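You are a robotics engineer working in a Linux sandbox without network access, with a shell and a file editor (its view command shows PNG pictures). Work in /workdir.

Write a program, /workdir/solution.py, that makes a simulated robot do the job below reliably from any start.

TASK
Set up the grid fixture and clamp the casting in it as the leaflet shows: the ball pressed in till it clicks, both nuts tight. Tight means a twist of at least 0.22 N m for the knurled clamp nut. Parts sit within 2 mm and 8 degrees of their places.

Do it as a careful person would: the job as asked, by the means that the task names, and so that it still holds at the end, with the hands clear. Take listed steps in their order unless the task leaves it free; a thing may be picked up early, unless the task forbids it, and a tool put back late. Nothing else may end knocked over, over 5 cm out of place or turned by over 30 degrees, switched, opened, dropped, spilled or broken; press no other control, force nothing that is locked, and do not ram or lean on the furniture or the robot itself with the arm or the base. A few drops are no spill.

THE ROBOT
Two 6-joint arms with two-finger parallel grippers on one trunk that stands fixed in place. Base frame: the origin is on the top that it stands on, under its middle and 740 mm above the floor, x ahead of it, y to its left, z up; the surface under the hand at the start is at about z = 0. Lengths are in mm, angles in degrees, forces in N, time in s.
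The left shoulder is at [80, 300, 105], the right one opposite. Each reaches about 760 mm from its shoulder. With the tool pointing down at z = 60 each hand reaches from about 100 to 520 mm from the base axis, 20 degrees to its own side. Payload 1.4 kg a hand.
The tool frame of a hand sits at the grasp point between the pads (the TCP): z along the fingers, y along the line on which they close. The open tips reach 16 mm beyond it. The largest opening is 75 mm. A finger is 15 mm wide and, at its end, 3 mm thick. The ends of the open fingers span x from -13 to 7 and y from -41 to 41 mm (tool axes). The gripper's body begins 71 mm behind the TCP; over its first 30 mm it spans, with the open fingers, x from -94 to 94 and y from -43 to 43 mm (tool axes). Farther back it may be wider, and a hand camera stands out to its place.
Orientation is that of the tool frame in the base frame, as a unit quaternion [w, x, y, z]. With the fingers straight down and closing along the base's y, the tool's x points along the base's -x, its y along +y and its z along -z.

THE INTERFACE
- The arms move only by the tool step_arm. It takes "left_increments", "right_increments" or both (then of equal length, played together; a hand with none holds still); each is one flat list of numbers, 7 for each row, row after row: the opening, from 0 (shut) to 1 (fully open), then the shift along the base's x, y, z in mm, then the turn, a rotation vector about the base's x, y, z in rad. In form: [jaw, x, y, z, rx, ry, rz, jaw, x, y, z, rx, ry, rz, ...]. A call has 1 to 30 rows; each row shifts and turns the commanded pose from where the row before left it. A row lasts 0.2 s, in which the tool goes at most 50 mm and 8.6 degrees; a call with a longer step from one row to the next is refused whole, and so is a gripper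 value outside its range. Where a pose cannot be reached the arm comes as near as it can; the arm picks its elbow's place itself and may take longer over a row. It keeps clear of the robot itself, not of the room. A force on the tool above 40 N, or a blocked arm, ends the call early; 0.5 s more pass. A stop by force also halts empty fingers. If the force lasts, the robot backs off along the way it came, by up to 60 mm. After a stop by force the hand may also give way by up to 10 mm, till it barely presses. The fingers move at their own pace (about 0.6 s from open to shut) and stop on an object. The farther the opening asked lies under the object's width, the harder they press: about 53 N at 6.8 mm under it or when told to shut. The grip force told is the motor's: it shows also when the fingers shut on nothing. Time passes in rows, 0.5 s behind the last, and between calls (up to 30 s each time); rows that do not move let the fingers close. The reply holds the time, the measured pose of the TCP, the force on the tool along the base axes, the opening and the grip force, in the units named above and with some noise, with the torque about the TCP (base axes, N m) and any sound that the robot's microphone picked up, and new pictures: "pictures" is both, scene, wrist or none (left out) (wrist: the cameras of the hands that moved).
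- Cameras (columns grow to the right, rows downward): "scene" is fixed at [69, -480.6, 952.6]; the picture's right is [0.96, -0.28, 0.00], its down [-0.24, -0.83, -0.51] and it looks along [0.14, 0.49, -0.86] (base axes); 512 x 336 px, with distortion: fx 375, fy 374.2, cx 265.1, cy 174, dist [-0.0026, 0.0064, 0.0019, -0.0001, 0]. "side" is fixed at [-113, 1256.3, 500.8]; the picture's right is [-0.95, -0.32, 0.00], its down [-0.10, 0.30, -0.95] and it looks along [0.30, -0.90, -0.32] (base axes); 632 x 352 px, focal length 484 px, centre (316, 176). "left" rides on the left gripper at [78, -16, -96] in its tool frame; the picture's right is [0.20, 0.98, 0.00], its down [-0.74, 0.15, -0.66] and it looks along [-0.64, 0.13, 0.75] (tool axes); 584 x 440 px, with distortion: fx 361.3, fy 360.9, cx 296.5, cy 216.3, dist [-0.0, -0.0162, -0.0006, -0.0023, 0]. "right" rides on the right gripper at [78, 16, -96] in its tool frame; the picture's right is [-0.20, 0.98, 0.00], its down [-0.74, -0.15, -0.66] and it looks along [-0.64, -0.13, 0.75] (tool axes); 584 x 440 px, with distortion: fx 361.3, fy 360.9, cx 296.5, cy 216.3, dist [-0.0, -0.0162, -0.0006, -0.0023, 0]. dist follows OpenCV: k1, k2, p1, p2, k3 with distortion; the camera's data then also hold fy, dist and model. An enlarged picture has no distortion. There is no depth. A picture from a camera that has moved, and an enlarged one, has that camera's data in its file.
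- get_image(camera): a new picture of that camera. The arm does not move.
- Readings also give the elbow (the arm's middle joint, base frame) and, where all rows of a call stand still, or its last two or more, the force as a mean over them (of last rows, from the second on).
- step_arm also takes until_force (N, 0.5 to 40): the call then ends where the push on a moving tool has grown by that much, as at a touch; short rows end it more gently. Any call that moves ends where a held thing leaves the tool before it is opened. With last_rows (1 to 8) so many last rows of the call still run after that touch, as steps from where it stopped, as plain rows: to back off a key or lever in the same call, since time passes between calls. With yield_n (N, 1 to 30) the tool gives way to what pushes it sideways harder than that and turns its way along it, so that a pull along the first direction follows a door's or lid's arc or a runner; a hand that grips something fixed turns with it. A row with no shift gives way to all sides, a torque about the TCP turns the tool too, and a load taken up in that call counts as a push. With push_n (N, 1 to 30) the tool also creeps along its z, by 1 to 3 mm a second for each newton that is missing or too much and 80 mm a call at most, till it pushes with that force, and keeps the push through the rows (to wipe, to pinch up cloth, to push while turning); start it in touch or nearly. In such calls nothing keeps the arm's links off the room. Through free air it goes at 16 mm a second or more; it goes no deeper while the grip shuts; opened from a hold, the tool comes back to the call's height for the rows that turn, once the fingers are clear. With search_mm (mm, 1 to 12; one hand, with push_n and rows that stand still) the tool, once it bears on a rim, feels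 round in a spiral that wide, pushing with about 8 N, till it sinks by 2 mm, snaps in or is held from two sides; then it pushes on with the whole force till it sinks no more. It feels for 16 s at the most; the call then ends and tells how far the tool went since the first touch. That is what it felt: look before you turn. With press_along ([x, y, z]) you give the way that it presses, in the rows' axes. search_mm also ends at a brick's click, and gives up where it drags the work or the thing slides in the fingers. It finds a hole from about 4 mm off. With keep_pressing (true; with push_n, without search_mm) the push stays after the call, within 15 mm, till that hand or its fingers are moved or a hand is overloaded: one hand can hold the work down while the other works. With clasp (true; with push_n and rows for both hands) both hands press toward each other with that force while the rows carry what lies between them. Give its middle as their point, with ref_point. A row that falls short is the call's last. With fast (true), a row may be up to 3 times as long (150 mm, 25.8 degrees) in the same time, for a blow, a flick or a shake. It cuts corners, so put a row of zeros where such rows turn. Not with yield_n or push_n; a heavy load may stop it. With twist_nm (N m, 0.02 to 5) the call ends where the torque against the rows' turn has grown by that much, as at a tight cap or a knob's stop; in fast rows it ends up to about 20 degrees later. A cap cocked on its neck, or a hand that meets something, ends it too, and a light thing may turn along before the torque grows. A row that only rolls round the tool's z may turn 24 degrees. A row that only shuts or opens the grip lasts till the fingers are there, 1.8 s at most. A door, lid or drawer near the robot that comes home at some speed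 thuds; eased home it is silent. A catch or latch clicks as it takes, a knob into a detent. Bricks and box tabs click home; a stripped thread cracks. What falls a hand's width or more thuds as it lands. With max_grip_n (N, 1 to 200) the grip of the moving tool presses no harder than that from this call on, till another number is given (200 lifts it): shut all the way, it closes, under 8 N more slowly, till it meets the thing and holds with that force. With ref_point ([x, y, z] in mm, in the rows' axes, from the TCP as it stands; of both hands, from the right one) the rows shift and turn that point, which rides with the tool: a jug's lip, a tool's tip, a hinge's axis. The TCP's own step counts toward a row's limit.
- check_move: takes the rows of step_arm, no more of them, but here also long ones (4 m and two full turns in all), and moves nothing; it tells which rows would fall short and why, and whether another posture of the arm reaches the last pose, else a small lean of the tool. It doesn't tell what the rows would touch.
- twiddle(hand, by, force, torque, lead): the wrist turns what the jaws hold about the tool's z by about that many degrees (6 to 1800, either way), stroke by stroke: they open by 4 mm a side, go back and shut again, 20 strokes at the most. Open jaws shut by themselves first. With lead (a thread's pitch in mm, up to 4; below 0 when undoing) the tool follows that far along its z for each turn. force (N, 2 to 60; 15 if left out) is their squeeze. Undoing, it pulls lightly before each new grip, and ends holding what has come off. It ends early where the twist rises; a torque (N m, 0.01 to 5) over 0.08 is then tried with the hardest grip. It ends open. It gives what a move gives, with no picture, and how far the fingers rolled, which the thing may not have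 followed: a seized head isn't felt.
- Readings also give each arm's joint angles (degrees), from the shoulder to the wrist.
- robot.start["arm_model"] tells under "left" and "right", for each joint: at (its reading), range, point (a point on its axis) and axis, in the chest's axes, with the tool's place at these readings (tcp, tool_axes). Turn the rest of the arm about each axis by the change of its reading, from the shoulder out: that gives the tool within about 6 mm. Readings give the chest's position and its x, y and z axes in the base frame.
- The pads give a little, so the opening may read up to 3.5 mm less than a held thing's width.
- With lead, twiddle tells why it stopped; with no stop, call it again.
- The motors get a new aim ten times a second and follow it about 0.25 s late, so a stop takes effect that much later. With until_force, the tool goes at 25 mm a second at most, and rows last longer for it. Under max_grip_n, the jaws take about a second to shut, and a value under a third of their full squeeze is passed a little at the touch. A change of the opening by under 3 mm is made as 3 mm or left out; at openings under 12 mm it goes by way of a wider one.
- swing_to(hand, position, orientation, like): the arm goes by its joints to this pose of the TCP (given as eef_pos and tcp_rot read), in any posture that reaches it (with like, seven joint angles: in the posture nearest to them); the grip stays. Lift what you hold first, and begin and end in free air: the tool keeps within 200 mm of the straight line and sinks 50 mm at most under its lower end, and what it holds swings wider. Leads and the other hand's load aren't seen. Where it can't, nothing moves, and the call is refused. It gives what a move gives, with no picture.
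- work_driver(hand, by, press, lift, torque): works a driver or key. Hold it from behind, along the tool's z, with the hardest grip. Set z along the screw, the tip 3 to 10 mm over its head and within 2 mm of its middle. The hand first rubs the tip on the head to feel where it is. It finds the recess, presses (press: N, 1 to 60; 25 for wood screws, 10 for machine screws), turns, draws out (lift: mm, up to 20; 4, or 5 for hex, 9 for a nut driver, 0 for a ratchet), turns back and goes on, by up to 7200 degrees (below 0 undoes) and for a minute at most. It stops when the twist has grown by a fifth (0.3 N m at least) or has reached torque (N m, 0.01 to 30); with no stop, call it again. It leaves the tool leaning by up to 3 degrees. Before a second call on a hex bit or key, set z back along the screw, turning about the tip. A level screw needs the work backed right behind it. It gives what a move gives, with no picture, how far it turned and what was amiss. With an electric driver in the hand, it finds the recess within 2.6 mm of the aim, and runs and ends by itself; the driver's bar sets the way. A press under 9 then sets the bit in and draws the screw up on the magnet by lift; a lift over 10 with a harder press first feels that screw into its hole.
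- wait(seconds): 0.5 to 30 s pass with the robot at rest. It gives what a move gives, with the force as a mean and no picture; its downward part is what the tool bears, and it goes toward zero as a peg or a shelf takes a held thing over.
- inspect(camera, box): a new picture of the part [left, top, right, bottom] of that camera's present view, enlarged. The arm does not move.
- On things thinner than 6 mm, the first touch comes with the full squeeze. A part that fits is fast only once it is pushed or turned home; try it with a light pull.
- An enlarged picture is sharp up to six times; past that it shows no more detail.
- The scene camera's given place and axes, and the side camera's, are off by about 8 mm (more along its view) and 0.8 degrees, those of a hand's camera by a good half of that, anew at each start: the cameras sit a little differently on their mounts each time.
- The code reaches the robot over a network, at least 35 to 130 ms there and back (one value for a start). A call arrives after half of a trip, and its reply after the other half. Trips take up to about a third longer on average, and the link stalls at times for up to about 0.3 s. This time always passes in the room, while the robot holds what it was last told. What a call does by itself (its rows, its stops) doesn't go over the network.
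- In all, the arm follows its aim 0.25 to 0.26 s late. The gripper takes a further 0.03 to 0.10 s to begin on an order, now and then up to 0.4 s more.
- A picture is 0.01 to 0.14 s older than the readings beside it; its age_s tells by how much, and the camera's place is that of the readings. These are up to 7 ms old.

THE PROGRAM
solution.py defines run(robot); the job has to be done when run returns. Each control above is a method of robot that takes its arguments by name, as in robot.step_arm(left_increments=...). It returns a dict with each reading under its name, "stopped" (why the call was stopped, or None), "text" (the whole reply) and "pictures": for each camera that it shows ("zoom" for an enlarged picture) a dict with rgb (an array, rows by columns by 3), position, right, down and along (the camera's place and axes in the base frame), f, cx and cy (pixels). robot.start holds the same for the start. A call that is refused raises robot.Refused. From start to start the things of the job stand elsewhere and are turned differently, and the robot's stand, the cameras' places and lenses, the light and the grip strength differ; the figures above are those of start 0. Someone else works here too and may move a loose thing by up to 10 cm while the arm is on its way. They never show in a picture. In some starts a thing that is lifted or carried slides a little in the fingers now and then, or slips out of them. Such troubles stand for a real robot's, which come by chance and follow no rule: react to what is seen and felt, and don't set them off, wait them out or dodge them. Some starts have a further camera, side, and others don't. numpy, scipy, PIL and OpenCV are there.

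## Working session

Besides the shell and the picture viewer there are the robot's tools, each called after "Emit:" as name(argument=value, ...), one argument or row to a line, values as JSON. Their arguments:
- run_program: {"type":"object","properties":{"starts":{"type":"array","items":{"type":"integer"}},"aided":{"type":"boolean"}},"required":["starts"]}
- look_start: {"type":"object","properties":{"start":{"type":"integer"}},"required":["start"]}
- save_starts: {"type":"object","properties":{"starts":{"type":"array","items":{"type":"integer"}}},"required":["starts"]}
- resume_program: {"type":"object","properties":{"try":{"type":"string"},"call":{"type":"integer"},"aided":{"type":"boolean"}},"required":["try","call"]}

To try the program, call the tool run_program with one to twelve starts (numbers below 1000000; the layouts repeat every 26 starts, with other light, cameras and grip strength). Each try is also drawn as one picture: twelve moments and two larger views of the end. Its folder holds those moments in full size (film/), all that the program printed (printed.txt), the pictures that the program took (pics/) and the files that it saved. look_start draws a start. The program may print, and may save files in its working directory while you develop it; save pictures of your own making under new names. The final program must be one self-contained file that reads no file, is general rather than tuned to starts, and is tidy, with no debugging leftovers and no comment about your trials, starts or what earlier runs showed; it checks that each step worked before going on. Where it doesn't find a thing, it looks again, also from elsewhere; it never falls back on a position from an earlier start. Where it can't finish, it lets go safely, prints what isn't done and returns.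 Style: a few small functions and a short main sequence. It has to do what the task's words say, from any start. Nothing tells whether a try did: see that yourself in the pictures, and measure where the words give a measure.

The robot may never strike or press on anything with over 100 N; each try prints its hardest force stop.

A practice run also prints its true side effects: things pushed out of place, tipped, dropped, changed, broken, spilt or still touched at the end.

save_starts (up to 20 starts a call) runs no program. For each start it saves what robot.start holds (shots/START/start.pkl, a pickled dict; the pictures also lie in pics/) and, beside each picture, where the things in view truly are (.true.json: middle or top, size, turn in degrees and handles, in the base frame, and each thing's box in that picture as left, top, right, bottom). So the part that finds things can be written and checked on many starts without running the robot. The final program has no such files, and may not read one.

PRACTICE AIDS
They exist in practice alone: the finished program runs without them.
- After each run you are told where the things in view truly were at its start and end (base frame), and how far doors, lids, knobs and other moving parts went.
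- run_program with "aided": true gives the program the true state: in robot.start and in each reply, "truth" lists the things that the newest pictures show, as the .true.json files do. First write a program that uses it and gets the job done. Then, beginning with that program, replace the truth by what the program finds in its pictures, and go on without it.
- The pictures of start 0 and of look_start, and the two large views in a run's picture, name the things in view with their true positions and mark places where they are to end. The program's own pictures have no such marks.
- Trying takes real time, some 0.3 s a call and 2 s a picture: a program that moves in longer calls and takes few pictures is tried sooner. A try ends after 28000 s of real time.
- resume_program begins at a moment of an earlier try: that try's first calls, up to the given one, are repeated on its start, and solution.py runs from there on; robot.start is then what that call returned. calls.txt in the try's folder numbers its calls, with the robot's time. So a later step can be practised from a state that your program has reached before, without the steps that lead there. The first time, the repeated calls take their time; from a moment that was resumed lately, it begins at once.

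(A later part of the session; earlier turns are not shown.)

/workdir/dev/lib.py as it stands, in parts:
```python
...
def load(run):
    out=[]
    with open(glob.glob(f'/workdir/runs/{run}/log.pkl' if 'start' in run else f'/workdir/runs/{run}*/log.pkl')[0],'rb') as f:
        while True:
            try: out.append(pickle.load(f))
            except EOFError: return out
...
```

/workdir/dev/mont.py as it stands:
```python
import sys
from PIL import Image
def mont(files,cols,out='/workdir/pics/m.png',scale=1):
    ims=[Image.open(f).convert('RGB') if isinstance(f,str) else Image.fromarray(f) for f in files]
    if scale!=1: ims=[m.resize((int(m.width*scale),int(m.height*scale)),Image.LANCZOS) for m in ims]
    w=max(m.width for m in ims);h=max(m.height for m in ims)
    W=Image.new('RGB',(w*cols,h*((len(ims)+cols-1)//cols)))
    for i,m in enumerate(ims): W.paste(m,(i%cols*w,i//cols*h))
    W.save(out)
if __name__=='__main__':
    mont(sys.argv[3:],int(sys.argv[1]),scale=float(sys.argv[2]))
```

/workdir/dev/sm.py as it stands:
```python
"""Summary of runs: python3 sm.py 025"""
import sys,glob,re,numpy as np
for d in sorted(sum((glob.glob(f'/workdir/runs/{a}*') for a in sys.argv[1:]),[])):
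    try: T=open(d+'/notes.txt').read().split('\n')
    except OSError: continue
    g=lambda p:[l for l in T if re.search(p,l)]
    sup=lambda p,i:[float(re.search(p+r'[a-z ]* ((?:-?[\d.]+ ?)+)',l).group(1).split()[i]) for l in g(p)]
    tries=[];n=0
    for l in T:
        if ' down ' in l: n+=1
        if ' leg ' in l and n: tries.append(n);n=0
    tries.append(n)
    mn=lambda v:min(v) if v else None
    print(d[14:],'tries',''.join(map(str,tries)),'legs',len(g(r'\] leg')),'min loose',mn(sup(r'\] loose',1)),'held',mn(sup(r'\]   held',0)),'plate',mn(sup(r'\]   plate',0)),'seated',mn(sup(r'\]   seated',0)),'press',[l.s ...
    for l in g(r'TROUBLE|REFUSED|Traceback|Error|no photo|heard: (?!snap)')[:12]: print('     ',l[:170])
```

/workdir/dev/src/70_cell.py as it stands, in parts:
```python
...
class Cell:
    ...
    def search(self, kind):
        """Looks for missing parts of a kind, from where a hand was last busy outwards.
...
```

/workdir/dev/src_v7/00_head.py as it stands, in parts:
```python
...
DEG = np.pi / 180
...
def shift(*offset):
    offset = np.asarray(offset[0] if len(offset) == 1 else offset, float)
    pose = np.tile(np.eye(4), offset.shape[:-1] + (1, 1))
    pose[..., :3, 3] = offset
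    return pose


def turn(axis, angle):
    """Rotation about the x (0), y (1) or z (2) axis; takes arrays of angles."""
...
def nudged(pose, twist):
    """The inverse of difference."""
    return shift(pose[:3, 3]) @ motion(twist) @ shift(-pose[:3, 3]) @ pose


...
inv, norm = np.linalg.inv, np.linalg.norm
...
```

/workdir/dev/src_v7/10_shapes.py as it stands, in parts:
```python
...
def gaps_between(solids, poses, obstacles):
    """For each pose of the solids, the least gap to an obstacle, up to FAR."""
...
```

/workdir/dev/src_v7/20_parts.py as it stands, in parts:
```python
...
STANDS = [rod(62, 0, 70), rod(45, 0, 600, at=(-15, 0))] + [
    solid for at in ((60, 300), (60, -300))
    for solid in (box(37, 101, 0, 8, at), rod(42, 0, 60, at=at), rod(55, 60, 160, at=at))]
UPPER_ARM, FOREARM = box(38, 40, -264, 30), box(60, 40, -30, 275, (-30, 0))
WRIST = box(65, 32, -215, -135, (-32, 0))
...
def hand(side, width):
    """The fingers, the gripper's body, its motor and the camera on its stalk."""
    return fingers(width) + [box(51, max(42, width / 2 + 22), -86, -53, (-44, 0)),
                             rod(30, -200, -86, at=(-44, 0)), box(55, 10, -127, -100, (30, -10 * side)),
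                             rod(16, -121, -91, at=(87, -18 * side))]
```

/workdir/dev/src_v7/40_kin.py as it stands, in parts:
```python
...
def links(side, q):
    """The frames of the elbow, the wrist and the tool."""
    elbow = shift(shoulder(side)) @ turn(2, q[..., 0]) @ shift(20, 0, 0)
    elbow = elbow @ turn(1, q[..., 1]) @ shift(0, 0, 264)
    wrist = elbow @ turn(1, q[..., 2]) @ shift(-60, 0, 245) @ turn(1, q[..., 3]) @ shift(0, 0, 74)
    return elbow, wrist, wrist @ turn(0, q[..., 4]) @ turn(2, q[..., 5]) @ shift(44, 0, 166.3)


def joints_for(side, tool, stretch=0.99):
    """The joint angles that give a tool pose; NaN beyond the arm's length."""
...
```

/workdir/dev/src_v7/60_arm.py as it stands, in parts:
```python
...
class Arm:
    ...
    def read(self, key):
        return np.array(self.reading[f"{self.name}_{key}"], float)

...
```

```bash
cd /workdir/dev && python3 sm.py 032; grep -n -B6 -A2 "TROUBLE" /workdir/runs/032_start33/notes.txt | cut -c1-420 | head -120
```

```text
032_start16 tries 1161111111111 legs 17 min loose 0.55 held 0.4 plate 0.0 seated 0.16 press ['12.5'] stock 13
      [189 360] TROUBLE the fingers missed the rest pad
      [432 979] TROUBLE the right arm: stopped in row 12 (right hand): the held thing left the tool; the commanded pose is now the measured one
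032_start17 tries 11194440 legs 15 min loose 0.04 held 0.66 plate 0.99 seated 0.8 press [] stock 14
      [203 0] TROUBLE the rest pad is no longer where it was
      [227 473] TROUBLE something is in the right hand's way
      [285 660] TROUBLE something is in the right hand's way
      [314 738] TROUBLE something is in the right hand's way
      [345 844] TROUBLE something is in the right hand's way
      [431 1176] TROUBLE the rest pad did not go into its place
      [468 1298] TROUBLE something is in the right hand's way
      [505 1418] TROUBLE something is in the right hand's way
      [545 1556] TROUBLE something is in the right hand's way
      [555 1595] TROUBLE the right arm: stopped in row 4 (right hand): the held thing left the tool; the commanded pose is now the measured one
032_start27 tries 2111111111111 legs 18 min loose 0.63 held 0.54 plate 0.98 seated 0.7 press ['15.0'] stock 13
      [472 1071] TROUBLE the right arm: stopped in row 8 (right hand): the arm was blocked (arm near the robot's body); the commanded pose is now the measured one
032_start29 tries 1111111111111 legs 15 min loose 0.64 held 0.46 plate 0.98 seated 0.66 press ['15.0'] stock 13
032_start31 tries 1121111111111 legs 17 min loose 0.0 held 0.43 plate 0.86 seated 0.56 press ['15.0'] stock 13
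      [407 919] TROUBLE the right arm: stopped in row 4 (right hand): the held thing left the tool; the commanded pose is now the measured one
      [471 0] TROUBLE the strap clamp is no longer where it was
032_start32 tries 1111121111111 legs 14 min loose 0.65 held 0.5 plate 0.97 seated 0.67 press ['17.5'] stock 13
032_start33 tries 1111111161111 legs 26 min loose 0.0 held 0.49 plate 0.78 seated 0.69 press ['15.0'] stock 12
      [156 0] TROUBLE the rest pad is no longer where it was
      [284 590] TROUBLE the left arm: stopped in row 13 (left hand): the arm was blocked (arm near the robot's body); the commanded pose is now the measured one
      [320 632] TROUBLE the left arm: a pose was out of reach
      [335 642] TROUBLE the left arm: a pose was out of reach
      [355 652] TROUBLE the left arm: a pose was out of reach
      [372 664] TROUBLE the left arm: a pose was out of reach
      [389 675] TROUBLE the left arm: a pose was out of reach
      [426 702] TROUBLE the left arm: a pose was out of reach
      [882 1756] TROUBLE the right arm: a pose was out of reach
032_start37 tries 1111111111111 legs 21 min loose 0.63 held 0.57 plate 0.96 seated 0.68 press ['17.5'] stock 13
      [188 341] TROUBLE the left arm: stopped in row 4 (left hand): the held thing left the tool; the commanded pose is now the measured one
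      [584 1383] TROUBLE the fingers missed the clamp nut
032_start39 tries 1111111111111 legs 14 min loose 0.01 held 0.49 plate 0.92 seated 0.6 press ['15.0'] stock 14
      [439 0] TROUBLE the clamp nut is no longer where it was
032_start41 tries 1211111111111 legs 15 min loose 0.64 held 0.47 plate 0.9 seated 0.61 press ['17.5'] stock 13
      [174 0] REFUSED step_arm row 2 steps farther than a row can; nothing moved
      [183 331] TROUBLE the left arm refused: row 2 steps farther than a row can; nothing moved
032_start42 tries 1111111111111 legs 15 min loose 0.62 held 0.58 plate 0.87 seated 0.13 press ['15.0'] stock 12
      [268 528] TROUBLE the right arm: stopped in row 4 (right hand): the held thing left the tool; the commanded pose is now the measured one
032_start43 tries 1111111111111 legs 14 min loose 0.64 held 0.56 plate 0.87 seated 0.7 press ['17.5'] stock 13
89-   clamp nut 0.82 [ 157.11 -287.95   13.39] 1 
90-   strap clamp 0.98 [ 283.99 -399.14    6.9 ] 1
91-[149 0] leg rest pad 19.0 left from [472.01 137.34  20.62] 1 tilt 10 to [321.68 -38.22  22.  ] 1 tilt 10 span 22
92-[150 0]   > check_move None ['every row is in reach']
93-[152 0]   > check_move None ['every row is in reach']
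94-[156 0] loose rest pad 0 0.0 [-0.82 -0.84 -0.02  0.    0.   -0.  ]
95:[156 0] TROUBLE the rest pad is no longer where it was
96-[157 0]   > check_move None ['every row is in reach']
97-[160 0] leg rest pad 20.0 left from [411.72 130.7   20.98] 1 tilt 15 to [321.68 -38.22  22.  ] 1 tilt 15 span 22
--
165-[280 0]   > check_move None ["left hand would fall short: row 20, 21, 22, 23, 24, 25, 26, 27, 28, 29, 30 (row 20: the arm would meet the robot's body; short by 3.0 mm and 1.0 degrees; no clear posture reaches the last pose from here; it does with the tool turned by [-7.0, 13.0, 0.0] degrees about the base axes)"]
166-[281 0]   > check_move None ["left hand would fall short: row 13, 14, 15, 16, 17, 18, 19, 20, 21, 22, 23, 24, 25, 26, 27, 28, 29, 30 (row 13: the arm would meet the robot's body; short by 3.0 mm and 0.0 degrees; no clear posture reaches the last pose from here; it does with the tool turned by [2.0, 15.0, -1.0] degrees about the base axes)"]
167-[282 0]   > check_move None ['every row is in reach']
168-[282 0] leg locating pin 39.0 left from [143.86 262.37  20.92] 1 tilt 10 to [381.47 -68.64  22.  ] 1 tilt 10 span 18
169-[283 0]   > check_move None ['every row is in reach']
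170-[284 590]   > step_arm stopped in row 13 (left hand): the arm was blocked (arm near the robot's body); the commanded pose is now the measured one ['stops so far: 1', "stopped in row 13 (left hand): the arm was blocked (arm near the robot's body); the commanded pose is now the measured one"]
171:[284 590] TROUBLE the left arm: stopped in row 13 (left hand): the arm was blocked (arm near the robot's body); the commanded pose is now the measured one
172-[285 591]   > step_arm None ['stops so far: 1']
173-[286 594]   > step_arm None ['stops so far: 1']
--
203-[316 0]   > check_move None ["left hand would fall short: row 12, 13, 14, 15, 16, 17, 18, 19, 20, 21, 22, 23, 24, 25, 26, 27, 28, 29, 30 (row 12: the arm would meet the robot's body; short by 26.0 mm and 6.0 degrees; no clear posture reaches the last pose from here)"]
204-[317 0]   > check_move None ['every row is in reach']
205-[317 0] leg locating pin 74.0 left from [142.94 262.32  23.23] 1 tilt 20 to [381.47 -68.64  22.  ] 1 tilt 20 span 18
206-[318 0]   > check_move None ['every row is in reach']
207-[319 629]   > step_arm None ['stops so far: 1']
208-[320 632]   > step_arm None ["left hand out of reach, approached as far as the arm can: row 9 (row 9: the arm would meet the robot's body; short by 3.0 mm and 1.0 degrees)", 'stops so far: 1']
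209:[320 632] TROUBLE the left arm: a pose was out of reach
210-[321 633]   > step_arm None ['stops so far: 1']
211-[322 634]   > step_arm None ["left hand out of reach, approached as far as the arm can: row 1 (row 1: the arm would meet the robot's body; short by 4.0 mm and 1.0 degrees)", 'stops so far: 1']
--
220-[331 0]   > check_move None ["right hand would fall short: row 14, 15, 16, 17, 18, 19, 20 (row 14: the arm would meet the robot's body; short by 4.0 mm and 0.0 degrees; another posture of the arm reaches the last pose)"]
221-[332 0]   > check_move None ['every row is in reach']
222-[332 0] leg locating pin 55.0 left from [142.94 262.32  23.23] 1 tilt 15 to [381.47 -68.64  22.  ] 1 tilt 15 span 18
223-[333 0]   > check_move None ['every row is in reach']
224-[334 641]   > step_arm None ['stops so far: 1']
225-[335 642]   > step_arm None ["left hand out of reach, approached as far as the arm can: row 3 (row 3: the arm would meet the robot's body; short by 8.0 mm and 3.0 degrees)", 'stops so far: 1']
226:[335 642] TROUBLE the left arm: a pose was out of reach
227-[336 644]   > step_arm None ['stops so far: 1']
228-[337 644]   > step_arm None ["left hand out of reach, approached as far as the arm can: row 1 (row 1: the arm would meet the robot's body; short by 4.0 mm and 1.0 degrees)", 'stops so far: 1']
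--
242-[351 0]   > check_move None ["left hand would fall short: row 12, 13, 14, 15, 16, 17, 18, 19, 20, 21, 22, 23, 24, 25, 26, 27, 28, 29, 30 (row 12: the arm would meet the robot's body; short by 26.0 mm and 6.0 degrees; no clear posture reaches the last pose from here)"]
243-[352 0]   > check_move None ["left hand would fall short: row 12, 13, 14, 15, 16, 17, 18, 19, 20, 21, 22, 23, 24, 25, 26, 27, 28, 29, 30 (row 12: the arm would meet the robot's body; short by 16.0 mm and 5.0 degrees; no clear posture reaches the last pose from here)"]
244-[353 0]   > check_move None ['every row is in reach']
245-[353 0] leg locating pin 82.0 left from [142.94 262.32  23.23] 1 tilt 20 to [381.47 -68.64  22.  ] 1 tilt 20 span 18
246-[354 0]   > check_move None ['every row is in reach']
247-[355 652]   > step_arm None ["left hand out of reach, approached as far as the arm can: row 12 (row 12: the arm would meet the robot's body; short by 5.0 mm and 1.0 degrees)", 'stops so far: 1']
248:[355 652] TROUBLE the left arm: a pose was out of reach
249-[356 654]   > step_arm None ['stops so far: 1']
250-[357 655]   > step_arm None ["left hand out of reach, approached as far as the arm can: row 3 (row 3: the arm would meet the robot's body; short by 14.0 mm and 3.0 degrees)", 'stops so far: 1']
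--
261-[368 0]   > check_move None ["right hand would fall short: row 14, 15, 16, 17, 18, 19, 20, 21 (row 14: the arm would meet the robot's body; short by 7.0 mm and 0.0 degrees; another posture of the arm reaches the last pose)"]
262-[369 0]   > check_move None ["left hand would fall short: row 12, 13, 14, 15, 16, 25, 26, 27, 28, 29, 30 (row 12: the arm would meet the robot's body; short by 9.0 mm and 2.0 degrees; no clear posture reaches the last pose from here)"]
263-[370 0]   > check_move None ['every row is in reach']
264-[370 0] leg locating pin 68.0 left from [142.94 262.32  23.23] 1 tilt 15 to [381.47 -68.64  22.  ] 1 tilt 15 span 18
265-[371 0]   > check_move None ['every row is in reach']
266-[372 664]   > step_arm None ["left hand out of reach, approached as far as the arm can: row 12 (row 12: the arm would meet the robot's body; short by 5.0 mm and 1.0 degrees)", 'stops so far: 1']
267:[372 664] TROUBLE the left arm: a pose was out of reach
268-[373 666]   > step_arm None ['stops so far: 1']
269-[374 667]   > step_arm None ["left hand out of reach, approached as far as the arm can: row 3 (row 3: the arm would meet the robot's body; short by 14.0 mm and 3.0 degrees)", 'stops so far: 1']
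--
280-[385 0]   > check_move None ["left hand would fall short: row 12, 13, 14, 15, 16, 25, 26, 27, 28, 29, 30 (row 12: the arm would meet the robot's body; short by 8.0 mm and 2.0 degrees; no clear posture reaches the last pose from here)"]
281-[386 0]   > check_move None ['every row is in reach']
282-[386 0] leg locating pin 68.0 left from [142.94 262.32  23.23] 1 tilt 15 to [381.47 -68.64  22.  ] 1 tilt 15 span 18
283-[387 0]   > check_move None ['every row is in reach']
284-[388 674]   > step_arm None ['stops so far: 1']
285-[389 675]   > step_arm None ["left hand out of reach, approached as far as the arm can: row 1 (row 1: the arm would meet the robot's body; short by 5.0 mm and 2.0 degrees)", 'stops so far: 1']
286:[389 675] TROUBLE the left arm: a pose was out of reach
287-[390 677]   > step_arm None ['stops so far: 1']
288-[391 678]   > step_arm None ["left hand out of reach, approached as far as the arm can: row 1 (row 1: the arm would meet the robot's body; short by 4.0 mm and 1.0 degrees)", 'stops so far: 1']
--
319-[422 0]   > check_move None ['every row is in reach']
320-[422 0] leg locating pin 72.0 left from [142.94 262.32  23.23] 1 tilt 25 to [136.69 -36.9   14.  ] 1 tilt 25 span 18
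321-[423 0]   > check_move None ['every row is in reach']
322-[424 0]   > check_move None ['every row is in reach']
323-[425 701]   > step_arm None ['stops so far: 1']
324-[426 702]   > step_arm None ["left hand out of reach, approached as far as the arm can: row 3 (row 3: the arm would meet the robot's body; short by 10.0 mm and 3.0 degrees)", 'stops so far: 1']
325:[426 702] TROUBLE the left arm: a pose was out of reach
326-[427 703]   > step_arm None ['stops so far: 1']
327-[428 704]   > step_arm None ["left hand out of reach, approached as far as the arm can: row 2 (row 2: the arm would meet the robot's body; short by 4.0 mm and 3.0 degrees)", 'stops so far: 1']
--
854-[877 0]   > check_move None ['every row is in reach']
855-[878 0]   > check_move None ['every row is in reach']
856-[879 0]   > check_move None ['every row is in reach']
857-[880 0]   > check_move None ['every row is in reach']
858-[881 1756]   > step_arm None ['stops so far: 1']
859-[882 1756]   > step_arm None ["right hand out of reach, approached as far as the arm can: row 2 (row 2: the arm would meet the robot's body; short by 3.0 mm and 1.0 degrees)", 'stops so far: 1']
860:[882 1756] TROUBLE the right arm: a pose was out of reach
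861-[883 1758]   > step_arm None ['stops so far: 1']
862-[884 1759]   > step_arm None ["right hand out of reach, approached as far as the arm can: row 3 (row 3: the arm would meet the robot's body; short by 7.0 mm and 2.0 degrees)", 'stops so far: 1']
```

```bash
cd /workdir/dev && export OMP_NUM_THREADS=1 OPENBLAS_NUM_THREADS=1 && cat > t70.py <<'EOF'
from lib import *
import re
def jq(side,r):
    n='left' if side>0 else 'right'
    p=shift(np.array(r[n+'_eef_pos'],float));p[:3,:3]=Rotation.from_quat(np.roll(r[n+'_tcp_rot'],-1)).as_matrix()
    return p
L=load(sys.argv[1])
a,b=int(sys.argv[2]),int(sys.argv[3])
last=L[0][2]
for i,(name,k,r) in enumerate(L[:b+1]):
    if 'left_eef_pos' in r: 
        last=r
        if i>=a and name=='step_arm':
            side=1 if 'left_increments' in k else -1
            p=jq(side,r);q=joints_for(side,p,1.0)
            H=hand(side,75)
            g=[[round(float(gaps_between([h],p[None],[s])[0])) for h in H[-4:]] for s in STANDS[2:5] ] if side>0 else [[round(float(gaps_between([h],p[None],[s])[0])) for h in H[-4:]] for s in STANDS[5:] ]
            up=[round(float(gaps_between([h],(inv(links(side,q)[0])@p)[None],[UPPER_ARM])[0])) for h in H[-4:]]
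            print(i,side,p[:3,3],q/DEG,g,up,len(list(k.values())[-1])//7,[l[:140] for l in r['text'].split('\n') if 'reach' in l or 'blocked' in l][:1])
EOF
python3 t70.py 032_start33 280 440 | cut -c1-330
```

```text
284 1 [162.8 279.6  91.3] [  1.81 -22.19 131.72  77.19   3.04 -19.73] [[40, 40, 40, 40], [40, 40, 40, 40], [34, 40, 36, 31]] [34, 40, 12, 9] 13 ["stopped in row 13 (left hand): the arm was blocked (arm near the robot's body); the commanded pose is now the measured one"]
285 1 [162.9 279.6  91.3] [  1.81 -22.17 131.71  77.18   3.04 -19.73] [[40, 40, 40, 40], [40, 40, 40, 40], [34, 40, 36, 31]] [34, 40, 12, 9] 4 []
286 1 [165.1 279.6 134.1] [  1.79 -21.61 121.7   86.86   3.07 -19.63] [[40, 40, 40, 40], [40, 40, 40, 40], [36, 40, 40, 40]] [40, 40, 29, 15] 12 []
293 1 [167.4 526.4 258.5] [ 65.02 -15.7   88.86  76.13   0.57  -0.14] [[40, 40, 40, 40], [40, 40, 40, 40], [40, 40, 40, 40]] [40, 40, 40, 40] 12 []
296 -1 [427.8  34.1 166.2] [ 33.96  35.37  53.99  63.45 -35.13 -41.96] [[40, 40, 40, 40], [40, 40, 40, 40], [40, 40, 40, 40]] [40, 40, 40, 40] 30 []
297 -1 [148.8 255.1  95.3] [ 70.74  53.88  41.56  58.89 -48.16 -57.07] [[40, 40, 40, 40], [40, 40, 40, 40], [40, 40, 40, 40]] [40, 40, 40, 40] 12 []
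298 -1 [149.5 254.3  83.2] [ 70.52  54.9   42.28  58.48 -48.73 -57.76] [[40, 40, 40, 40], [40, 40, 40, 40], [40, 40, 40, 40]] [40, 40, 40, 40] 21 []
303 -1 [ 383.1 -438.   247. ] [-27.26   4.38  74.26  71.55 -12.74 -15.38] [[40, 40, 40, 40], [40, 40, 40, 40], [40, 40, 40, 40]] [40, 40, 40, 40] 30 []
304 -1 [ 171.4 -530.5  268.1] [-63.86 -14.4   85.79  76.96   0.46  -0.25] [[40, 40, 40, 40], [40, 40, 40, 40], [40, 40, 40, 40]] [40, 40, 40, 40] 12 []
319 1 [149.1 267.5  80.7] [ -0.56 -12.64 132.44  78.68   6.44 -17.25] [[40, 40, 40, 40], [40, 40, 40, 40], [33, 40, 32, 30]] [28, 40, 8, 5] 13 []
320 1 [142.5 266.9  79.6] [ -0.19 -12.75 133.53  79.08   6.99 -16.76] [[40, 40, 40, 40], [40, 40, 40, 40], [27, 40, 29, 30]] [22, 40, 4, 5] 21 ["left hand out of reach, approached as far as the arm can: row 9 (row 9: the arm would meet the robot's body; short by 3.0 mm and 1.0 degrees"]
321 1 [142.5 266.9  79.6] [ -0.19 -12.75 133.53  79.08   6.99 -16.76] [[40, 40, 40, 40], [40, 40, 40, 40], [27, 40, 29, 30]] [22, 40, 4, 5] 4 []
322 1 [142.6 266.9  79.6] [ -0.19 -12.73 133.51  79.08   6.99 -16.76] [[40, 40, 40, 40], [40, 40, 40, 40], [27, 40, 29, 30]] [22, 40, 4, 5] 10 ["left hand out of reach, approached as far as the arm can: row 1 (row 1: the arm would meet the robot's body; short by 4.0 mm and 1.0 degrees"]
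326 1 [170.8 525.6 258.8] [ 64.2  -14.49  87.53  77.33   0.33  -0.8 ] [[40, 40, 40, 40], [40, 40, 40, 40], [40, 40, 40, 40]] [40, 40, 40, 40] 13 []
334 1 [148.5 266.1  81.7] [ -2.32 -16.41 133.24  78.08   5.38 -19.62] [[40, 40, 40, 40], [40, 40, 40, 40], [28, 40, 30, 29]] [24, 40, 7, 9] 13 []
335 1 [143.8 266.2  76.6] [ -2.81 -18.05 135.19  76.99   5.01 -20.19] [[40, 40, 40, 40], [40, 40, 40, 40], [23, 40, 24, 23]] [18, 40, 2, 10] 21 ["left hand out of reach, approached as far as the arm can: row 3 (row 3: the arm would meet the robot's body; short by 8.0 mm and 3.0 degrees"]
336 1 [143.8 266.3  76.6] [ -2.78 -18.05 135.19  76.99   5.   -20.15] [[40, 40, 40, 40], [40, 40, 40, 40], [23, 40, 24, 23]] [18, 40, 2, 10] 4 []
337 1 [143.7 266.3  76.6] [ -2.78 -18.08 135.21  77.     5.   -20.15] [[40, 40, 40, 40], [40, 40, 40, 40], [23, 40, 24, 23]] [18, 40, 2, 10] 11 ["left hand out of reach, approached as far as the arm can: row 1 (row 1: the arm would meet the robot's body; short by 4.0 mm and 1.0 degrees"]
343 1 [164.9 530.2 259.4] [ 65.78 -14.96  88.05  76.38   0.56   0.52] [[40, 40, 40, 40], [40, 40, 40, 40], [40, 40, 40, 40]] [40, 40, 40, 40] 13 []
355 1 [148.3 271.6  80.5] [  0.85 -12.93 132.66  78.77   5.96 -16.51] [[40, 40, 40, 40], [40, 40, 40, 40], [32, 40, 32, 30]] [27, 40, 6, 3] 13 ["left hand out of reach, approached as far as the arm can: row 12 (row 12: the arm would meet the robot's body; short by 5.0 mm and 1.0 degre"]
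356 1 [148.  271.3  80.5] [  0.73 -12.88 132.68  78.81   6.   -16.51] [[40, 40, 40, 40], [40, 40, 40, 40], [32, 40, 32, 30]] [27, 40, 6, 3] 4 []
357 1 [144.8 269.3  82.5] [  0.91 -12.71 132.7   79.7    6.81 -16.39] [[40, 40, 40, 40], [40, 40, 40, 40], [29, 40, 33, 33]] [25, 40, 6, 4] 10 ["left hand out of reach, approached as far as the arm can: row 3 (row 3: the arm would meet the robot's body; short by 14.0 mm and 3.0 degree"]
362 1 [170.8 531.2 263.9] [ 64.88 -14.23  86.54  76.68   0.63  -0.46] [[40, 40, 40, 40], [40, 40, 40, 40], [40, 40, 40, 40]] [40, 40, 40, 40] 23 []
372 1 [147.8 268.7  82.5] [ -0.97 -17.08 133.4   78.27   5.46 -18.62] [[40, 40, 40, 40], [40, 40, 40, 40], [27, 40, 30, 29]] [24, 40, 6, 7] 13 ["left hand out of reach, approached as far as the arm can: row 12 (row 12: the arm would meet the robot's body; short by 5.0 mm and 1.0 degre"]
373 1 [147.6 268.4  82.5] [ -1.16 -17.   133.38  78.32   5.42 -18.81] [[40, 40, 40, 40], [40, 40, 40, 40], [27, 40, 30, 29]] [24, 40, 6, 8] 4 []
374 1 [144.6 266.7  84.1] [ -1.17 -16.71 133.33  79.16   5.99 -18.96] [[40, 40, 40, 40], [40, 40, 40, 40], [25, 40, 31, 32]] [22, 40, 6, 8] 11 ["left hand out of reach, approached as far as the arm can: row 3 (row 3: the arm would meet the robot's body; short by 14.0 mm and 3.0 degree"]
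380 1 [170.  526.  258.5] [ 64.34 -15.39  88.58  76.27   0.27  -0.67] [[40, 40, 40, 40], [40, 40, 40, 40], [40, 40, 40, 40]] [40, 40, 40, 40] 13 []
388 1 [148.4 268.7  83.6] [ -1.52 -17.26 133.09  78.45   5.06 -19.  ] [[40, 40, 40, 40], [40, 40, 40, 40], [28, 40, 32, 30]] [25, 40, 7, 8] 13 []
389 1 [147.6 268.7  84.2] [ -1.54 -17.24 133.04  78.72   5.09 -18.88] [[40, 40, 40, 40], [40, 40, 40, 40], [28, 40, 32, 31]] [24, 40, 6, 8] 21 ["left hand out of reach, approached as far as the arm can: row 1 (row 1: the arm would meet the robot's body; short by 5.0 mm and 2.0 degrees"]
390 1 [147.5 268.8  84.1] [ -1.5  -17.26 133.07  78.7    5.08 -18.85] [[40, 40, 40, 40], [40, 40, 40, 40], [27, 40, 32, 31]] [24, 40, 6, 8] 4 []
391 1 [147.5 268.7  84.1] [ -1.54 -17.26 133.07  78.7    5.09 -18.88] [[40, 40, 40, 40], [40, 40, 40, 40], [27, 40, 32, 31]] [24, 40, 6, 8] 10 ["left hand out of reach, approached as far as the arm can: row 1 (row 1: the arm would meet the robot's body; short by 4.0 mm and 1.0 degrees"]
394 1 [162.3 523.2 260.3] [ 66.08 -15.44  87.8   78.02   1.24   0.77] [[40, 40, 40, 40], [40, 40, 40, 40], [40, 40, 40, 40]] [40, 40, 40, 40] 13 []
425 1 [146.9 260.9  78. ] [  0.29  -6.13 131.82  79.59   9.63 -15.66] [[40, 40, 40, 40], [40, 40, 40, 40], [35, 40, 32, 32]] [28, 40, 9, 4] 19 []
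426 1 [142.3 262.1  76.1] [ -0.24  -7.14 132.93  79.29   8.85 -15.99] [[40, 40, 40, 40], [40, 40, 40, 40], [31, 40, 30, 30]] [24, 40, 6, 4] 21 ["left hand out of reach, approached as far as the arm can: row 3 (row 3: the arm would meet the robot's body; short by 10.0 mm and 3.0 degree"]
427 1 [142.2 261.9  76.1] [ -0.3   -7.17 132.96  79.28   8.87 -16.05] [[40, 40, 40, 40], [40, 40, 40, 40], [31, 40, 29, 30]] [24, 40, 6, 5] 4 []
428 1 [141.1 261.8  77.2] [ -0.14  -7.18 132.93  79.7    8.94 -16.23] [[40, 40, 40, 40], [40, 40, 40, 40], [30, 40, 30, 31]] [23, 40, 6, 5] 10 ["left hand out of reach, approached as far as the arm can: row 2 (row 2: the arm would meet the robot's body; short by 4.0 mm and 3.0 degrees"]
432 1 [172.9 528.1 255.3] [ 63.87 -13.84  87.83  76.84   0.    -1.15] [[40, 40, 40, 40], [40, 40, 40, 40], [40, 40, 40, 40]] [40, 40, 40, 40] 14 []
440 1 [146.3 268.   80.3] [ -1.72 -16.   133.64  78.15   5.24 -18.91] [[40, 40, 40, 40], [40, 40, 40, 40], [27, 40, 29, 28]] [23, 40, 5, 8] 13 []
```

```bash
cd /workdir/dev && export OMP_NUM_THREADS=1 OPENBLAS_NUM_THREADS=1 && cat > t71.py <<'EOF'
# collect poses the robot judged free / blocked
from lib import *
import re
def pose(side,r):
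    n='left' if side>0 else 'right'
    p=shift(np.array(r[n+'_eef_pos'],float));p[:3,:3]=Rotation.from_quat(np.roll(r[n+'_tcp_rot'],-1)).as_matrix()
    return p
out=[]
for d in sorted(glob.glob('/workdir/runs/03[0-2]*')):
    try: L=load(os.path.basename(d))
    except Exception as e: print(d,e);continue
    cmd={s:pose(s,L[0][2]) for s in (1,-1)};meas=dict(cmd)
    for i,(name,k,r) in enumerate(L):
        if name in('step_arm','check_move') and 'refused' not in r:
            side=1 if 'left_increments' in k else -1
            rows=np.reshape(k['left_increments' if side>0 else 'right_increments'],(-1,7))
            P=[];p=cmd[side]
            for w in rows: p=nudged(p,w[1:]);P.append(p)
            P=np.array(P)
            m=re.search(r'(?:fall short|as far as the arm can): row ([\d, ]+) \(row (\d+): ([^;]*); short by ([\d.]+) mm and ([\d.]+)',r['text'])
            if m:
                n=int(m.group(2))
                out.append((os.path.basename(d),i,name,side,P[:n-1],P[n-1],m.group(3),float(m.group(4)),float(m.group(5)),rows[0,0]))
            elif not r.get('stopped'): out.append((os.path.basename(d),i,name,side,P,None,None,0,0,rows[0,0]))
            if name=='step_arm':
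                cmd[side]=pose(side,r) if (m or r.get('stopped')) else P[-1]
                e=norm(cmd[side][:3,3]-pose(side,r)[:3,3])
    print(d,len(out),flush=True)
pickle.dump(out,open('selfc.pkl','wb'))
EOF
python3 t71.py | tail -3; python3 - <<'EOF'
import pickle,collections
o=pickle.load(open('/workdir/dev/selfc.pkl','rb'))
print(collections.Counter((x[2],x[6]) for x in o))
EOF
```

```text
/workdir/runs/032_start41 21961
/workdir/runs/032_start42 22622
/workdir/runs/032_start43 23204
Counter({('step_arm', None): 17793, ('check_move', None): 4693, ('check_move', "the arm would meet the robot's body"): 537, ('check_move', 'joint 4 at its end (1 is at the shoulder)'): 145, ('step_arm', "the arm would meet the robot's body"): 18, ('check_move', "the arm can't take that pose from this posture"): 8, ('step_arm', "the arm can't take that pose from this posture"): 3, ('check_move', 'joint 6 at its end (1 is at the shoulder)'): 3, ('step_arm', 'joint 4 at its end (1 is at the shoulder)'): 2, ('check_move', 'joint 4, 6 at its end (1 is at the shoulder)'): 1, ('check_move', 'the arm is stretched'): 1})
```

```bash
cd /workdir/dev && export OMP_NUM_THREADS=1 OPENBLAS_NUM_THREADS=1 && cat > t72.py <<'EOF'
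from lib import *
import collections
o=pickle.load(open('selfc.pkl','rb'))
def G(side,P,op=75):
    q=joints_for(side,P,1.0);ok=np.isfinite(q).all(1);q=q[ok];P=P[ok]
    if not len(q): return np.zeros((0,10)),q,P
    H=hand(side,op);el=links(side,q)[0]
    own=STANDS[2:5] if side>0 else STANDS[5:]
    oth=STANDS[5:] if side>0 else STANDS[2:5]
    W=P@shift(-44,0,0)@turn(2,-q[:,5])
    rel=inv(el)@P
    g=[gaps_between(H[:-4],rel,[UPPER_ARM]),gaps_between(H[-4:-2],rel,[UPPER_ARM]),gaps_between(H[-2:],rel,[UPPER_ARM]),
       gaps_between(H[:-4],P,own),gaps_between(H[-4:-2],P,own),gaps_between(H[-2:],P,own),
       gaps_between(H,P,STANDS[:2]),gaps_between(H,P,oth),gaps_between([WRIST],W,STANDS),gaps_between([FOREARM],el@turn(1,q[:,2]),STANDS)]
    return np.array(g).T,q,P
bad=[];
for x in o:
    if x[6] and 'body' in x[6]:
        g,q,P=G(x[3],x[5][None],75*x[9])
        if len(g): bad.append((x[0],x[1],x[2],x[3],g[0],q[0],P[0],x[7],x[8],len(x[4])))
pickle.dump(bad,open('selfbad.pkl','wb'))
seen=set()
for b in bad:
    key=(b[0],tuple((b[5]/DEG/12).round()))
    if key in seen: continue
    seen.add(key)
    print(b[0][2:],b[1],b[2][:4],b[3],b[4].round().astype(int),(b[5]/DEG).round().astype(int),b[6][:3,3].round().astype(int),b[7],b[9])
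EOF
python3 t72.py > o1.txt; wc -l o1.txt; awk 'NR%2==1' o1.txt | cut -c1-150 | head -70
```

```text
254 o1.txt
0_start1 487 step -1 [15  3 39 13  9 40 40 40 40 40] [ 46 -37 142  67 -17 -70] [ 145 -200   65] 5.0 1
0_start1 492 chec -1 [-2  7 40  6  4 40 40 40 29 40] [ 27 -32 140  76 -29 -91] [ 144 -210   69] 11.0 11
0_start1 494 chec -1 [ 1  2 40  5  1 40 40 40 37 40] [  20  -29  140   79  -33 -100] [ 144 -211   69] 13.0 11
0_start1 497 chec -1 [ 6  9 40 14 15 40 40 40 40 40] [ 49 -31 140  71 -14 -78] [ 144 -205   63] 5.0 12
0_start1 500 chec -1 [10  9 40 11 11 40 40 40 37 40] [  28  -27  138   79  -28 -102] [ 145 -209   69] 4.0 11
0_start1 503 chec -1 [ 8 13 40 13 13 40 40 40 40 40] [ 35 -29 140  74 -24 -94] [ 145 -208   62] 9.0 12
0_start1 505 chec -1 [-14  -6  33  -1  -5  39  40  40  25  40] [ 12 -32 143  79 -38 -99] [ 143 -212   68] 23.0 11
0_start1 507 chec -1 [20  9 11 20 14 12 40 40 40 40] [ 49 -34 141  65 -11 -47] [ 142 -205   63] 5.0 12
0_start1 511 chec -1 [11 18 40 15 16 40 40 40 40 40] [ 49 -29 142  69 -14 -89] [ 145 -204   49] 4.0 14
0_start1 515 chec -1 [ 4  7 40  6 17 40 40 40 40 40] [  29  -20  145   70  -27 -112] [ 147 -208   26] 8.0 17
0_start1 517 chec -1 [ 6  8 40  6 13 40 40 40 40 40] [  42  -25  144   70  -18 -107] [ 146 -205   34] 8.0 16
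0_start1 519 chec 1 [40 40 40 40 40 40 36  8 40 27] [-83  31  95  13  -5  -6] [ 133 -210   24] 5.0 17
0_start1 522 chec -1 [ 0 -2 40  4  1 40 40 40 35 40] [  13  -26  140   81  -37 -109] [ 145 -212   68] 15.0 11
0_start1 549 chec -1 [15 10 35 15 14 40 40 40 40 40] [ 56 -30 140  68  -8 -62] [ 143 -203   63] 6.0 12
0_start1 552 chec -1 [20 11 34 17 17 40 40 40 40 40] [ 62 -27 140  66  -4 -56] [ 143 -201   56] 9.0 13
0_start1 556 chec -1 [23 26 28 31 32 35 40 40 40 40] [ 75 -15 137  67   8 -42] [ 142 -195   56] 8.0 13
0_start1 559 chec -1 [ 2  2 40 -1  8 40 40 40 40 40] [ 45 -29 143  72  10 108] [ 144 -199   48] 8.0 14
0_start1 561 chec -1 [ 3  3 40 -1  4 40 40 40 40 40] [ 16 -30 142  73  -9  78] [ 145 -205   68] 4.0 11
0_start1 563 chec -1 [-5 -4 40  4  5 40 40 40 40 40] [  0 -20 143  73 -20  59] [ 147 -208   68] 5.0 11
0_start1 565 chec -1 [ 7  7 40 -2  4 40 40 40 40 40] [ 23 -32 141  74  -4  85] [ 144 -204   68] 4.0 11
0_start1 568 chec -1 [21 10 40  7 14 40 40 40 40 40] [ 24 -27 144  67  -4  76] [ 146 -202   46] 6.0 14
0_start1 570 chec -1 [40 13 40  4 14 40 40 40 40 36] [ 12 -21 151  58 -14  63] [ 146 -202   22] 5.0 20
0_start1 574 chec -1 [-1 -1 40  1  8 40 40 40 40 40] [ 52 -27 143  72  14 115] [ 144 -197   41] 8.0 15
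0_start1 577 chec -1 [25 18 40  9 15 40 40 40 40 40] [ 38 -30 145  67   6  90] [ 144 -200   40] 11.0 15
0_start1 579 chec -1 [18  7 40  7 14 40 40 40 40 40] [ 18 -25 144  67  -8  70] [ 146 -203   46] 5.0 14
0_start1 581 chec -1 [34  7 40  5  8 40 40 40 40 37] [  6 -21 150  60 -20  56] [ 147 -200   32] 8.0 25
0_start1 583 chec -1 [20  6 40 16 16 40 40 40 40 40] [ 56 -30 141  68  -9 -71] [ 144 -203   56] 10.0 13
0_start1 585 chec -1 [ 6  6 40 13 16 40 40 40 40 40] [ 59 -25 142  72  19 112] [ 143 -195   42] 7.0 15
0_start1 588 chec -1 [-9 -9 40 -3 -3 40 40 40 24 40] [  1 -30 145  74 -18  72] [ 144 -207   69] 18.0 11
0_start1 594 chec -1 [39 11 40 14 15 40 40 40 40 40] [ 18 -25 149  59 -12  60] [ 145 -198   31] 8.0 25
0_start1 596 chec -1 [16 17 38 24 24 40 40 40 40 40] [ 78 -18 139  68   8 -49] [ 141 -196   56] 9.0 13
0_start1 599 chec -1 [27 19 40 10 19 40 40 40 40 40] [ 45 -29 146  65  11  87] [ 143 -199   34] 7.0 16
0_start1 602 chec -1 [ 6 -3 40 -5 -5 40 40 40 40 40] [ 23 -35 143  75  -4  95] [ 144 -204   68] 14.0 11
0_start1 604 chec -1 [-6 -5 40  5  5 40 40 40 40 40] [ -5 -15 143  73 -23  54] [ 147 -209   68] 5.0 11
0_start1 606 chec -1 [40 19 40 12 16 40 40 40 40 36] [ 24 -26 150  57  -6  66] [ 144 -198   20] 4.0 21
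0_start1 611 chec -1 [38 40  7 23 40 28 40 40 40 40] [ 77  -2 133  68  11 -30] [ 141 -191   48] 3.0 14
0_start12 304 chec -1 [ 40  40   1  40  40 -13  40  40  40  40] [ 17 -46 145  44 -11 -21] [ 238 -228   89] 15.0 11
0_start12 307 chec -1 [40 40 15 40 40  7 40 40 40 40] [ 17 -25 146  36  -5  -7] [ 252 -231   33] 3.0 12
0_start12 318 chec -1 [ 31  31 -20  40  31 -20  40  40  40  40] [ 10 -30 143  66  33  33] [ 173 -354   67] 4.0 13
0_start12 321 chec -1 [ 40  40 -10  40  40  -9  40  40  40  40] [  8 -15 137  62  37  18] [ 205 -371   69] 2.0 14
0_start12 323 chec -1 [34 35  3 40 40 -6 40 40 40 40] [ 10 -27 147  55  34  33] [ 194 -351   42] 2.0 13
0_start12 326 chec -1 [40 40 -3 40 40  3 40 40 40 40] [ 16  -7 139  51  23   4] [ 224 -320   23] 2.0 15
0_start12 328 chec -1 [ 40  40  -9  40  40 -14  40  40  40  40] [  5 -29 137  62  38  18] [ 207 -380  100] 1.0 14
0_start12 330 chec -1 [ 40  40 -31  40  40 -31  40  40  40  40] [  1 -35 143  60  29  18] [ 185 -367   71] 6.0 14
0_start12 332 chec -1 [ 40  40   2  40  40 -30  40  40  40  38] [  7 -18 150  49  39  18] [ 188 -377   25] 6.0 14
0_start14 199 chec 1 [ 40  40  40  40  40  40 -46  40 -37  40] [-111  -15   88   76    0    0] [-31  62 263] 36.0 5
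0_start14 206 chec 1 [ 40  40  40  40  40  40 -42  40 -38  40] [-109  -17   96   77   -6  -18] [-14  80 226] 4.0 6
0_start14 208 chec 1 [12 14 40 18 21 40 40 40 40 40] [-34 -25 141  76  41 115] [119 166  65] 6.0 14
0_start14 229 chec 1 [12 10 40 13 17 40 40 40 23 40] [-108  -27  139   78  -35 -109] [ 82 167  70] 8.0 13
0_start3 215 chec 1 [ 26  40 -19  23  40  32  40  40  40  40] [ 12  -9 131  81  -3  -1] [139 324  82] 3.0 14
0_start3 217 chec 1 [ 23  33 -21  19  24  30  40  40  40  40] [  7 -20 133  78  -7   7] [145 336  88] 14.0 15
0_start3 220 chec 1 [-15   4  24 -11   9  40  40  40  40  40] [ 27   3 134  83  10 -36] [144 281  75] 19.0 10
0_start3 224 chec 1 [-10   5  36  -7  -7  40  40  40  40  40] [ 35 -23 133  85  13 -44] [162 287 108] 5.0 6
0_start3 227 chec 1 [-10  -4  40   1   1  40  40  40  40  40] [ 45 -13 137  82  18 -44] [168 293  89] 5.0 8
0_start7 264 chec 1 [ 5 23 11  3 27 36 40 40 40 40] [  8  -6 131  82  12 -18] [148 264  87] 5.0 11
0_start7 268 chec 1 [-8 11 18  0 14 38 40 40 40 40] [ 23  -1 133  83  18 -20] [150 268  87] 11.0 11
0_start7 271 chec 1 [-4 15 12  1 14 30 40 40 40 40] [  4 -17 134  80   9 -23] [143 263  87] 8.0 11
1_start16 430 chec -1 [ 39  40 -31   0  35 -21  40  40  40  40] [ 18   8 140  64 -13 -19] [ 123 -256   10] 58.0 7
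1_start19 424 chec -1 [39 10 40 20 17 40 40 40 40 40] [-47 -26 147  59 -10  58] [ 190 -343   36] 10.0 26
1_start26 436 chec -1 [40 17 25 21 12 22 40 40 25 10] [-23 -40 157  53 -32 -69] [ 195 -298   16] 4.0 20
1_start35 344 chec 1 [ 40  40 -15  31  40  -2  40  40  40  40] [-41 -15 135  69  25  12] [110 176  71] 1.0 15
1_start35 347 chec 1 [ 40  40 -16  40  40 -10  40  40  40  40] [-40 -35 135  69  28  26] [119 172 105] 6.0 15
1_start35 349 chec 1 [35 26 -8 23 34  3 40 40 40 40] [-50 -26 143  63  19 -15] [ 79 174  59] 6.0 13
1_start36 404 chec 1 [ 1  3 40 11 11 40 40 40 40 40] [-23 -26 140  73   3 -68] [139 212  65] 4.0 12
1_start36 412 step 1 [25 13 40 14 13 40 40 40 40 40] [ 24 -29 147  62  18 -98] [227 273  57] 5.0 3
1_start38 391 chec -1 [ 40  40 -23  40  40 -24  40  40  40  40] [-26 -20 141  59 -40 -12] [ 219 -267   71] 5.0 14
1_start38 394 chec -1 [ 40  40 -23  40  40 -26  40  40  40  40] [-26 -44 141  59 -40 -12] [ 223 -269  118] 5.0 14
1_start38 396 chec -1 [40 40 -8 40 40 -9 40 40 40 40] [-32 -18 137  58 -38 -12] [ 235 -298   75] 2.0 14
2_start27 462 chec -1 [40 24 38 12 19 40 40 40 40 34] [ 46 -35 151  58 -16 -71] [ 145 -203   22] 5.0 21
2_start27 464 chec -1 [ 8 19 40 20 17 40 40 40 38 40] [ 33 -33 144  69 -24 -84] [ 147 -210   51] 6.0 14
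```

```bash
cd /workdir/dev && export OMP_NUM_THREADS=1 OPENBLAS_NUM_THREADS=1 && cat > t73.py <<'EOF'
exec(open('t72.py').read().split('bad=[];')[0])
bad=pickle.load(open('selfbad.pkl','rb'))
good=[]
for x in o:
    P=x[4]
    if len(P)==0: continue
    near=np.hypot(P[:,0,3]-60,np.abs(P[:,1,3])-300)<230
    if not near.any(): continue
    P=P[near][::2]
    g,q,P=G(x[3],P,75*x[9])
    for a,b,c in zip(g,q,P):
        if a.min()<40: good.append((x[0],x[1],x[2],x[3],a,b,c))
pickle.dump(good,open('selfgood.pkl','wb'))
B=np.array([b[4] for b in bad if b[9]>0]);Gd=np.array([b[4] for b in good])
names='fing-up body-up cam-up fing-st body-st cam-st trunk other wrist forearm'.split()
print(len(B),len(Gd))
print('bad min gap pct',np.percentile(B.min(1),[10,25,50,75,90,95,99,100]))
for j,n in enumerate(names):
    sel=B.argmin(1)==j
    print(n,'good pct',np.percentile(Gd[:,j],[0,0.1,1,5]),'bad(argmin)',sel.sum(),np.percentile(B[sel,j],[50,90,100]) if sel.any() else '')
for lo in range(-30,40,5):
    print(lo,((B.min(1)>=lo)&(B.min(1)<lo+5)).sum(),((Gd.min(1)>=lo)&(Gd.min(1)<lo+5)).sum())
EOF
python3 t73.py
```

```text
551 8914
bad min gap pct [-10.71  -4.6    2.83   7.93  13.14  15.35  20.42  23.96]
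fing-up good pct [-11.46  -3.64   2.28   8.05] bad(argmin) 238 [-0.07 11.3  22.74]
body-up good pct [-8.16 -2.81  3.63 10.41] bad(argmin) 110 [ 5.01 11.07 19.5 ]
cam-up good pct [-17.56 -12.98  -0.05   8.85] bad(argmin) 46 [-1.63 14.23 19.17]
fing-st good pct [-6.21 -1.14  4.07  9.25] bad(argmin) 87 [ 4.24 10.32 23.96]
body-st good pct [-2.33  2.24  9.24 14.75] bad(argmin) 1 [17.17 17.17 17.17]
cam-st good pct [-16.79  -3.75   6.15  22.73] bad(argmin) 21 [-14.44   5.76   8.65]
trunk good pct [-37.87  -6.82   7.62  19.68] bad(argmin) 10 [ 5.37 19.28 19.28]
other good pct [ 2.52  4.91 11.67 36.34] bad(argmin) 35 [ 8.35 15.35 15.35]
wrist good pct [-35.43 -10.87  23.74  36.36] bad(argmin) 2 [15.91 18.4  19.02]
forearm good pct [ 6.75 17.17 25.85 37.2 ] bad(argmin) 1 [10.31 10.31 10.31]
-30 6 2
-25 7 2
-20 14 9
-15 36 12
-10 65 20
-5 92 170
0 105 545
5 122 759
10 63 862
15 29 1030
20 6 1279
25 0 1287
30 0 1478
35 0 1456
```

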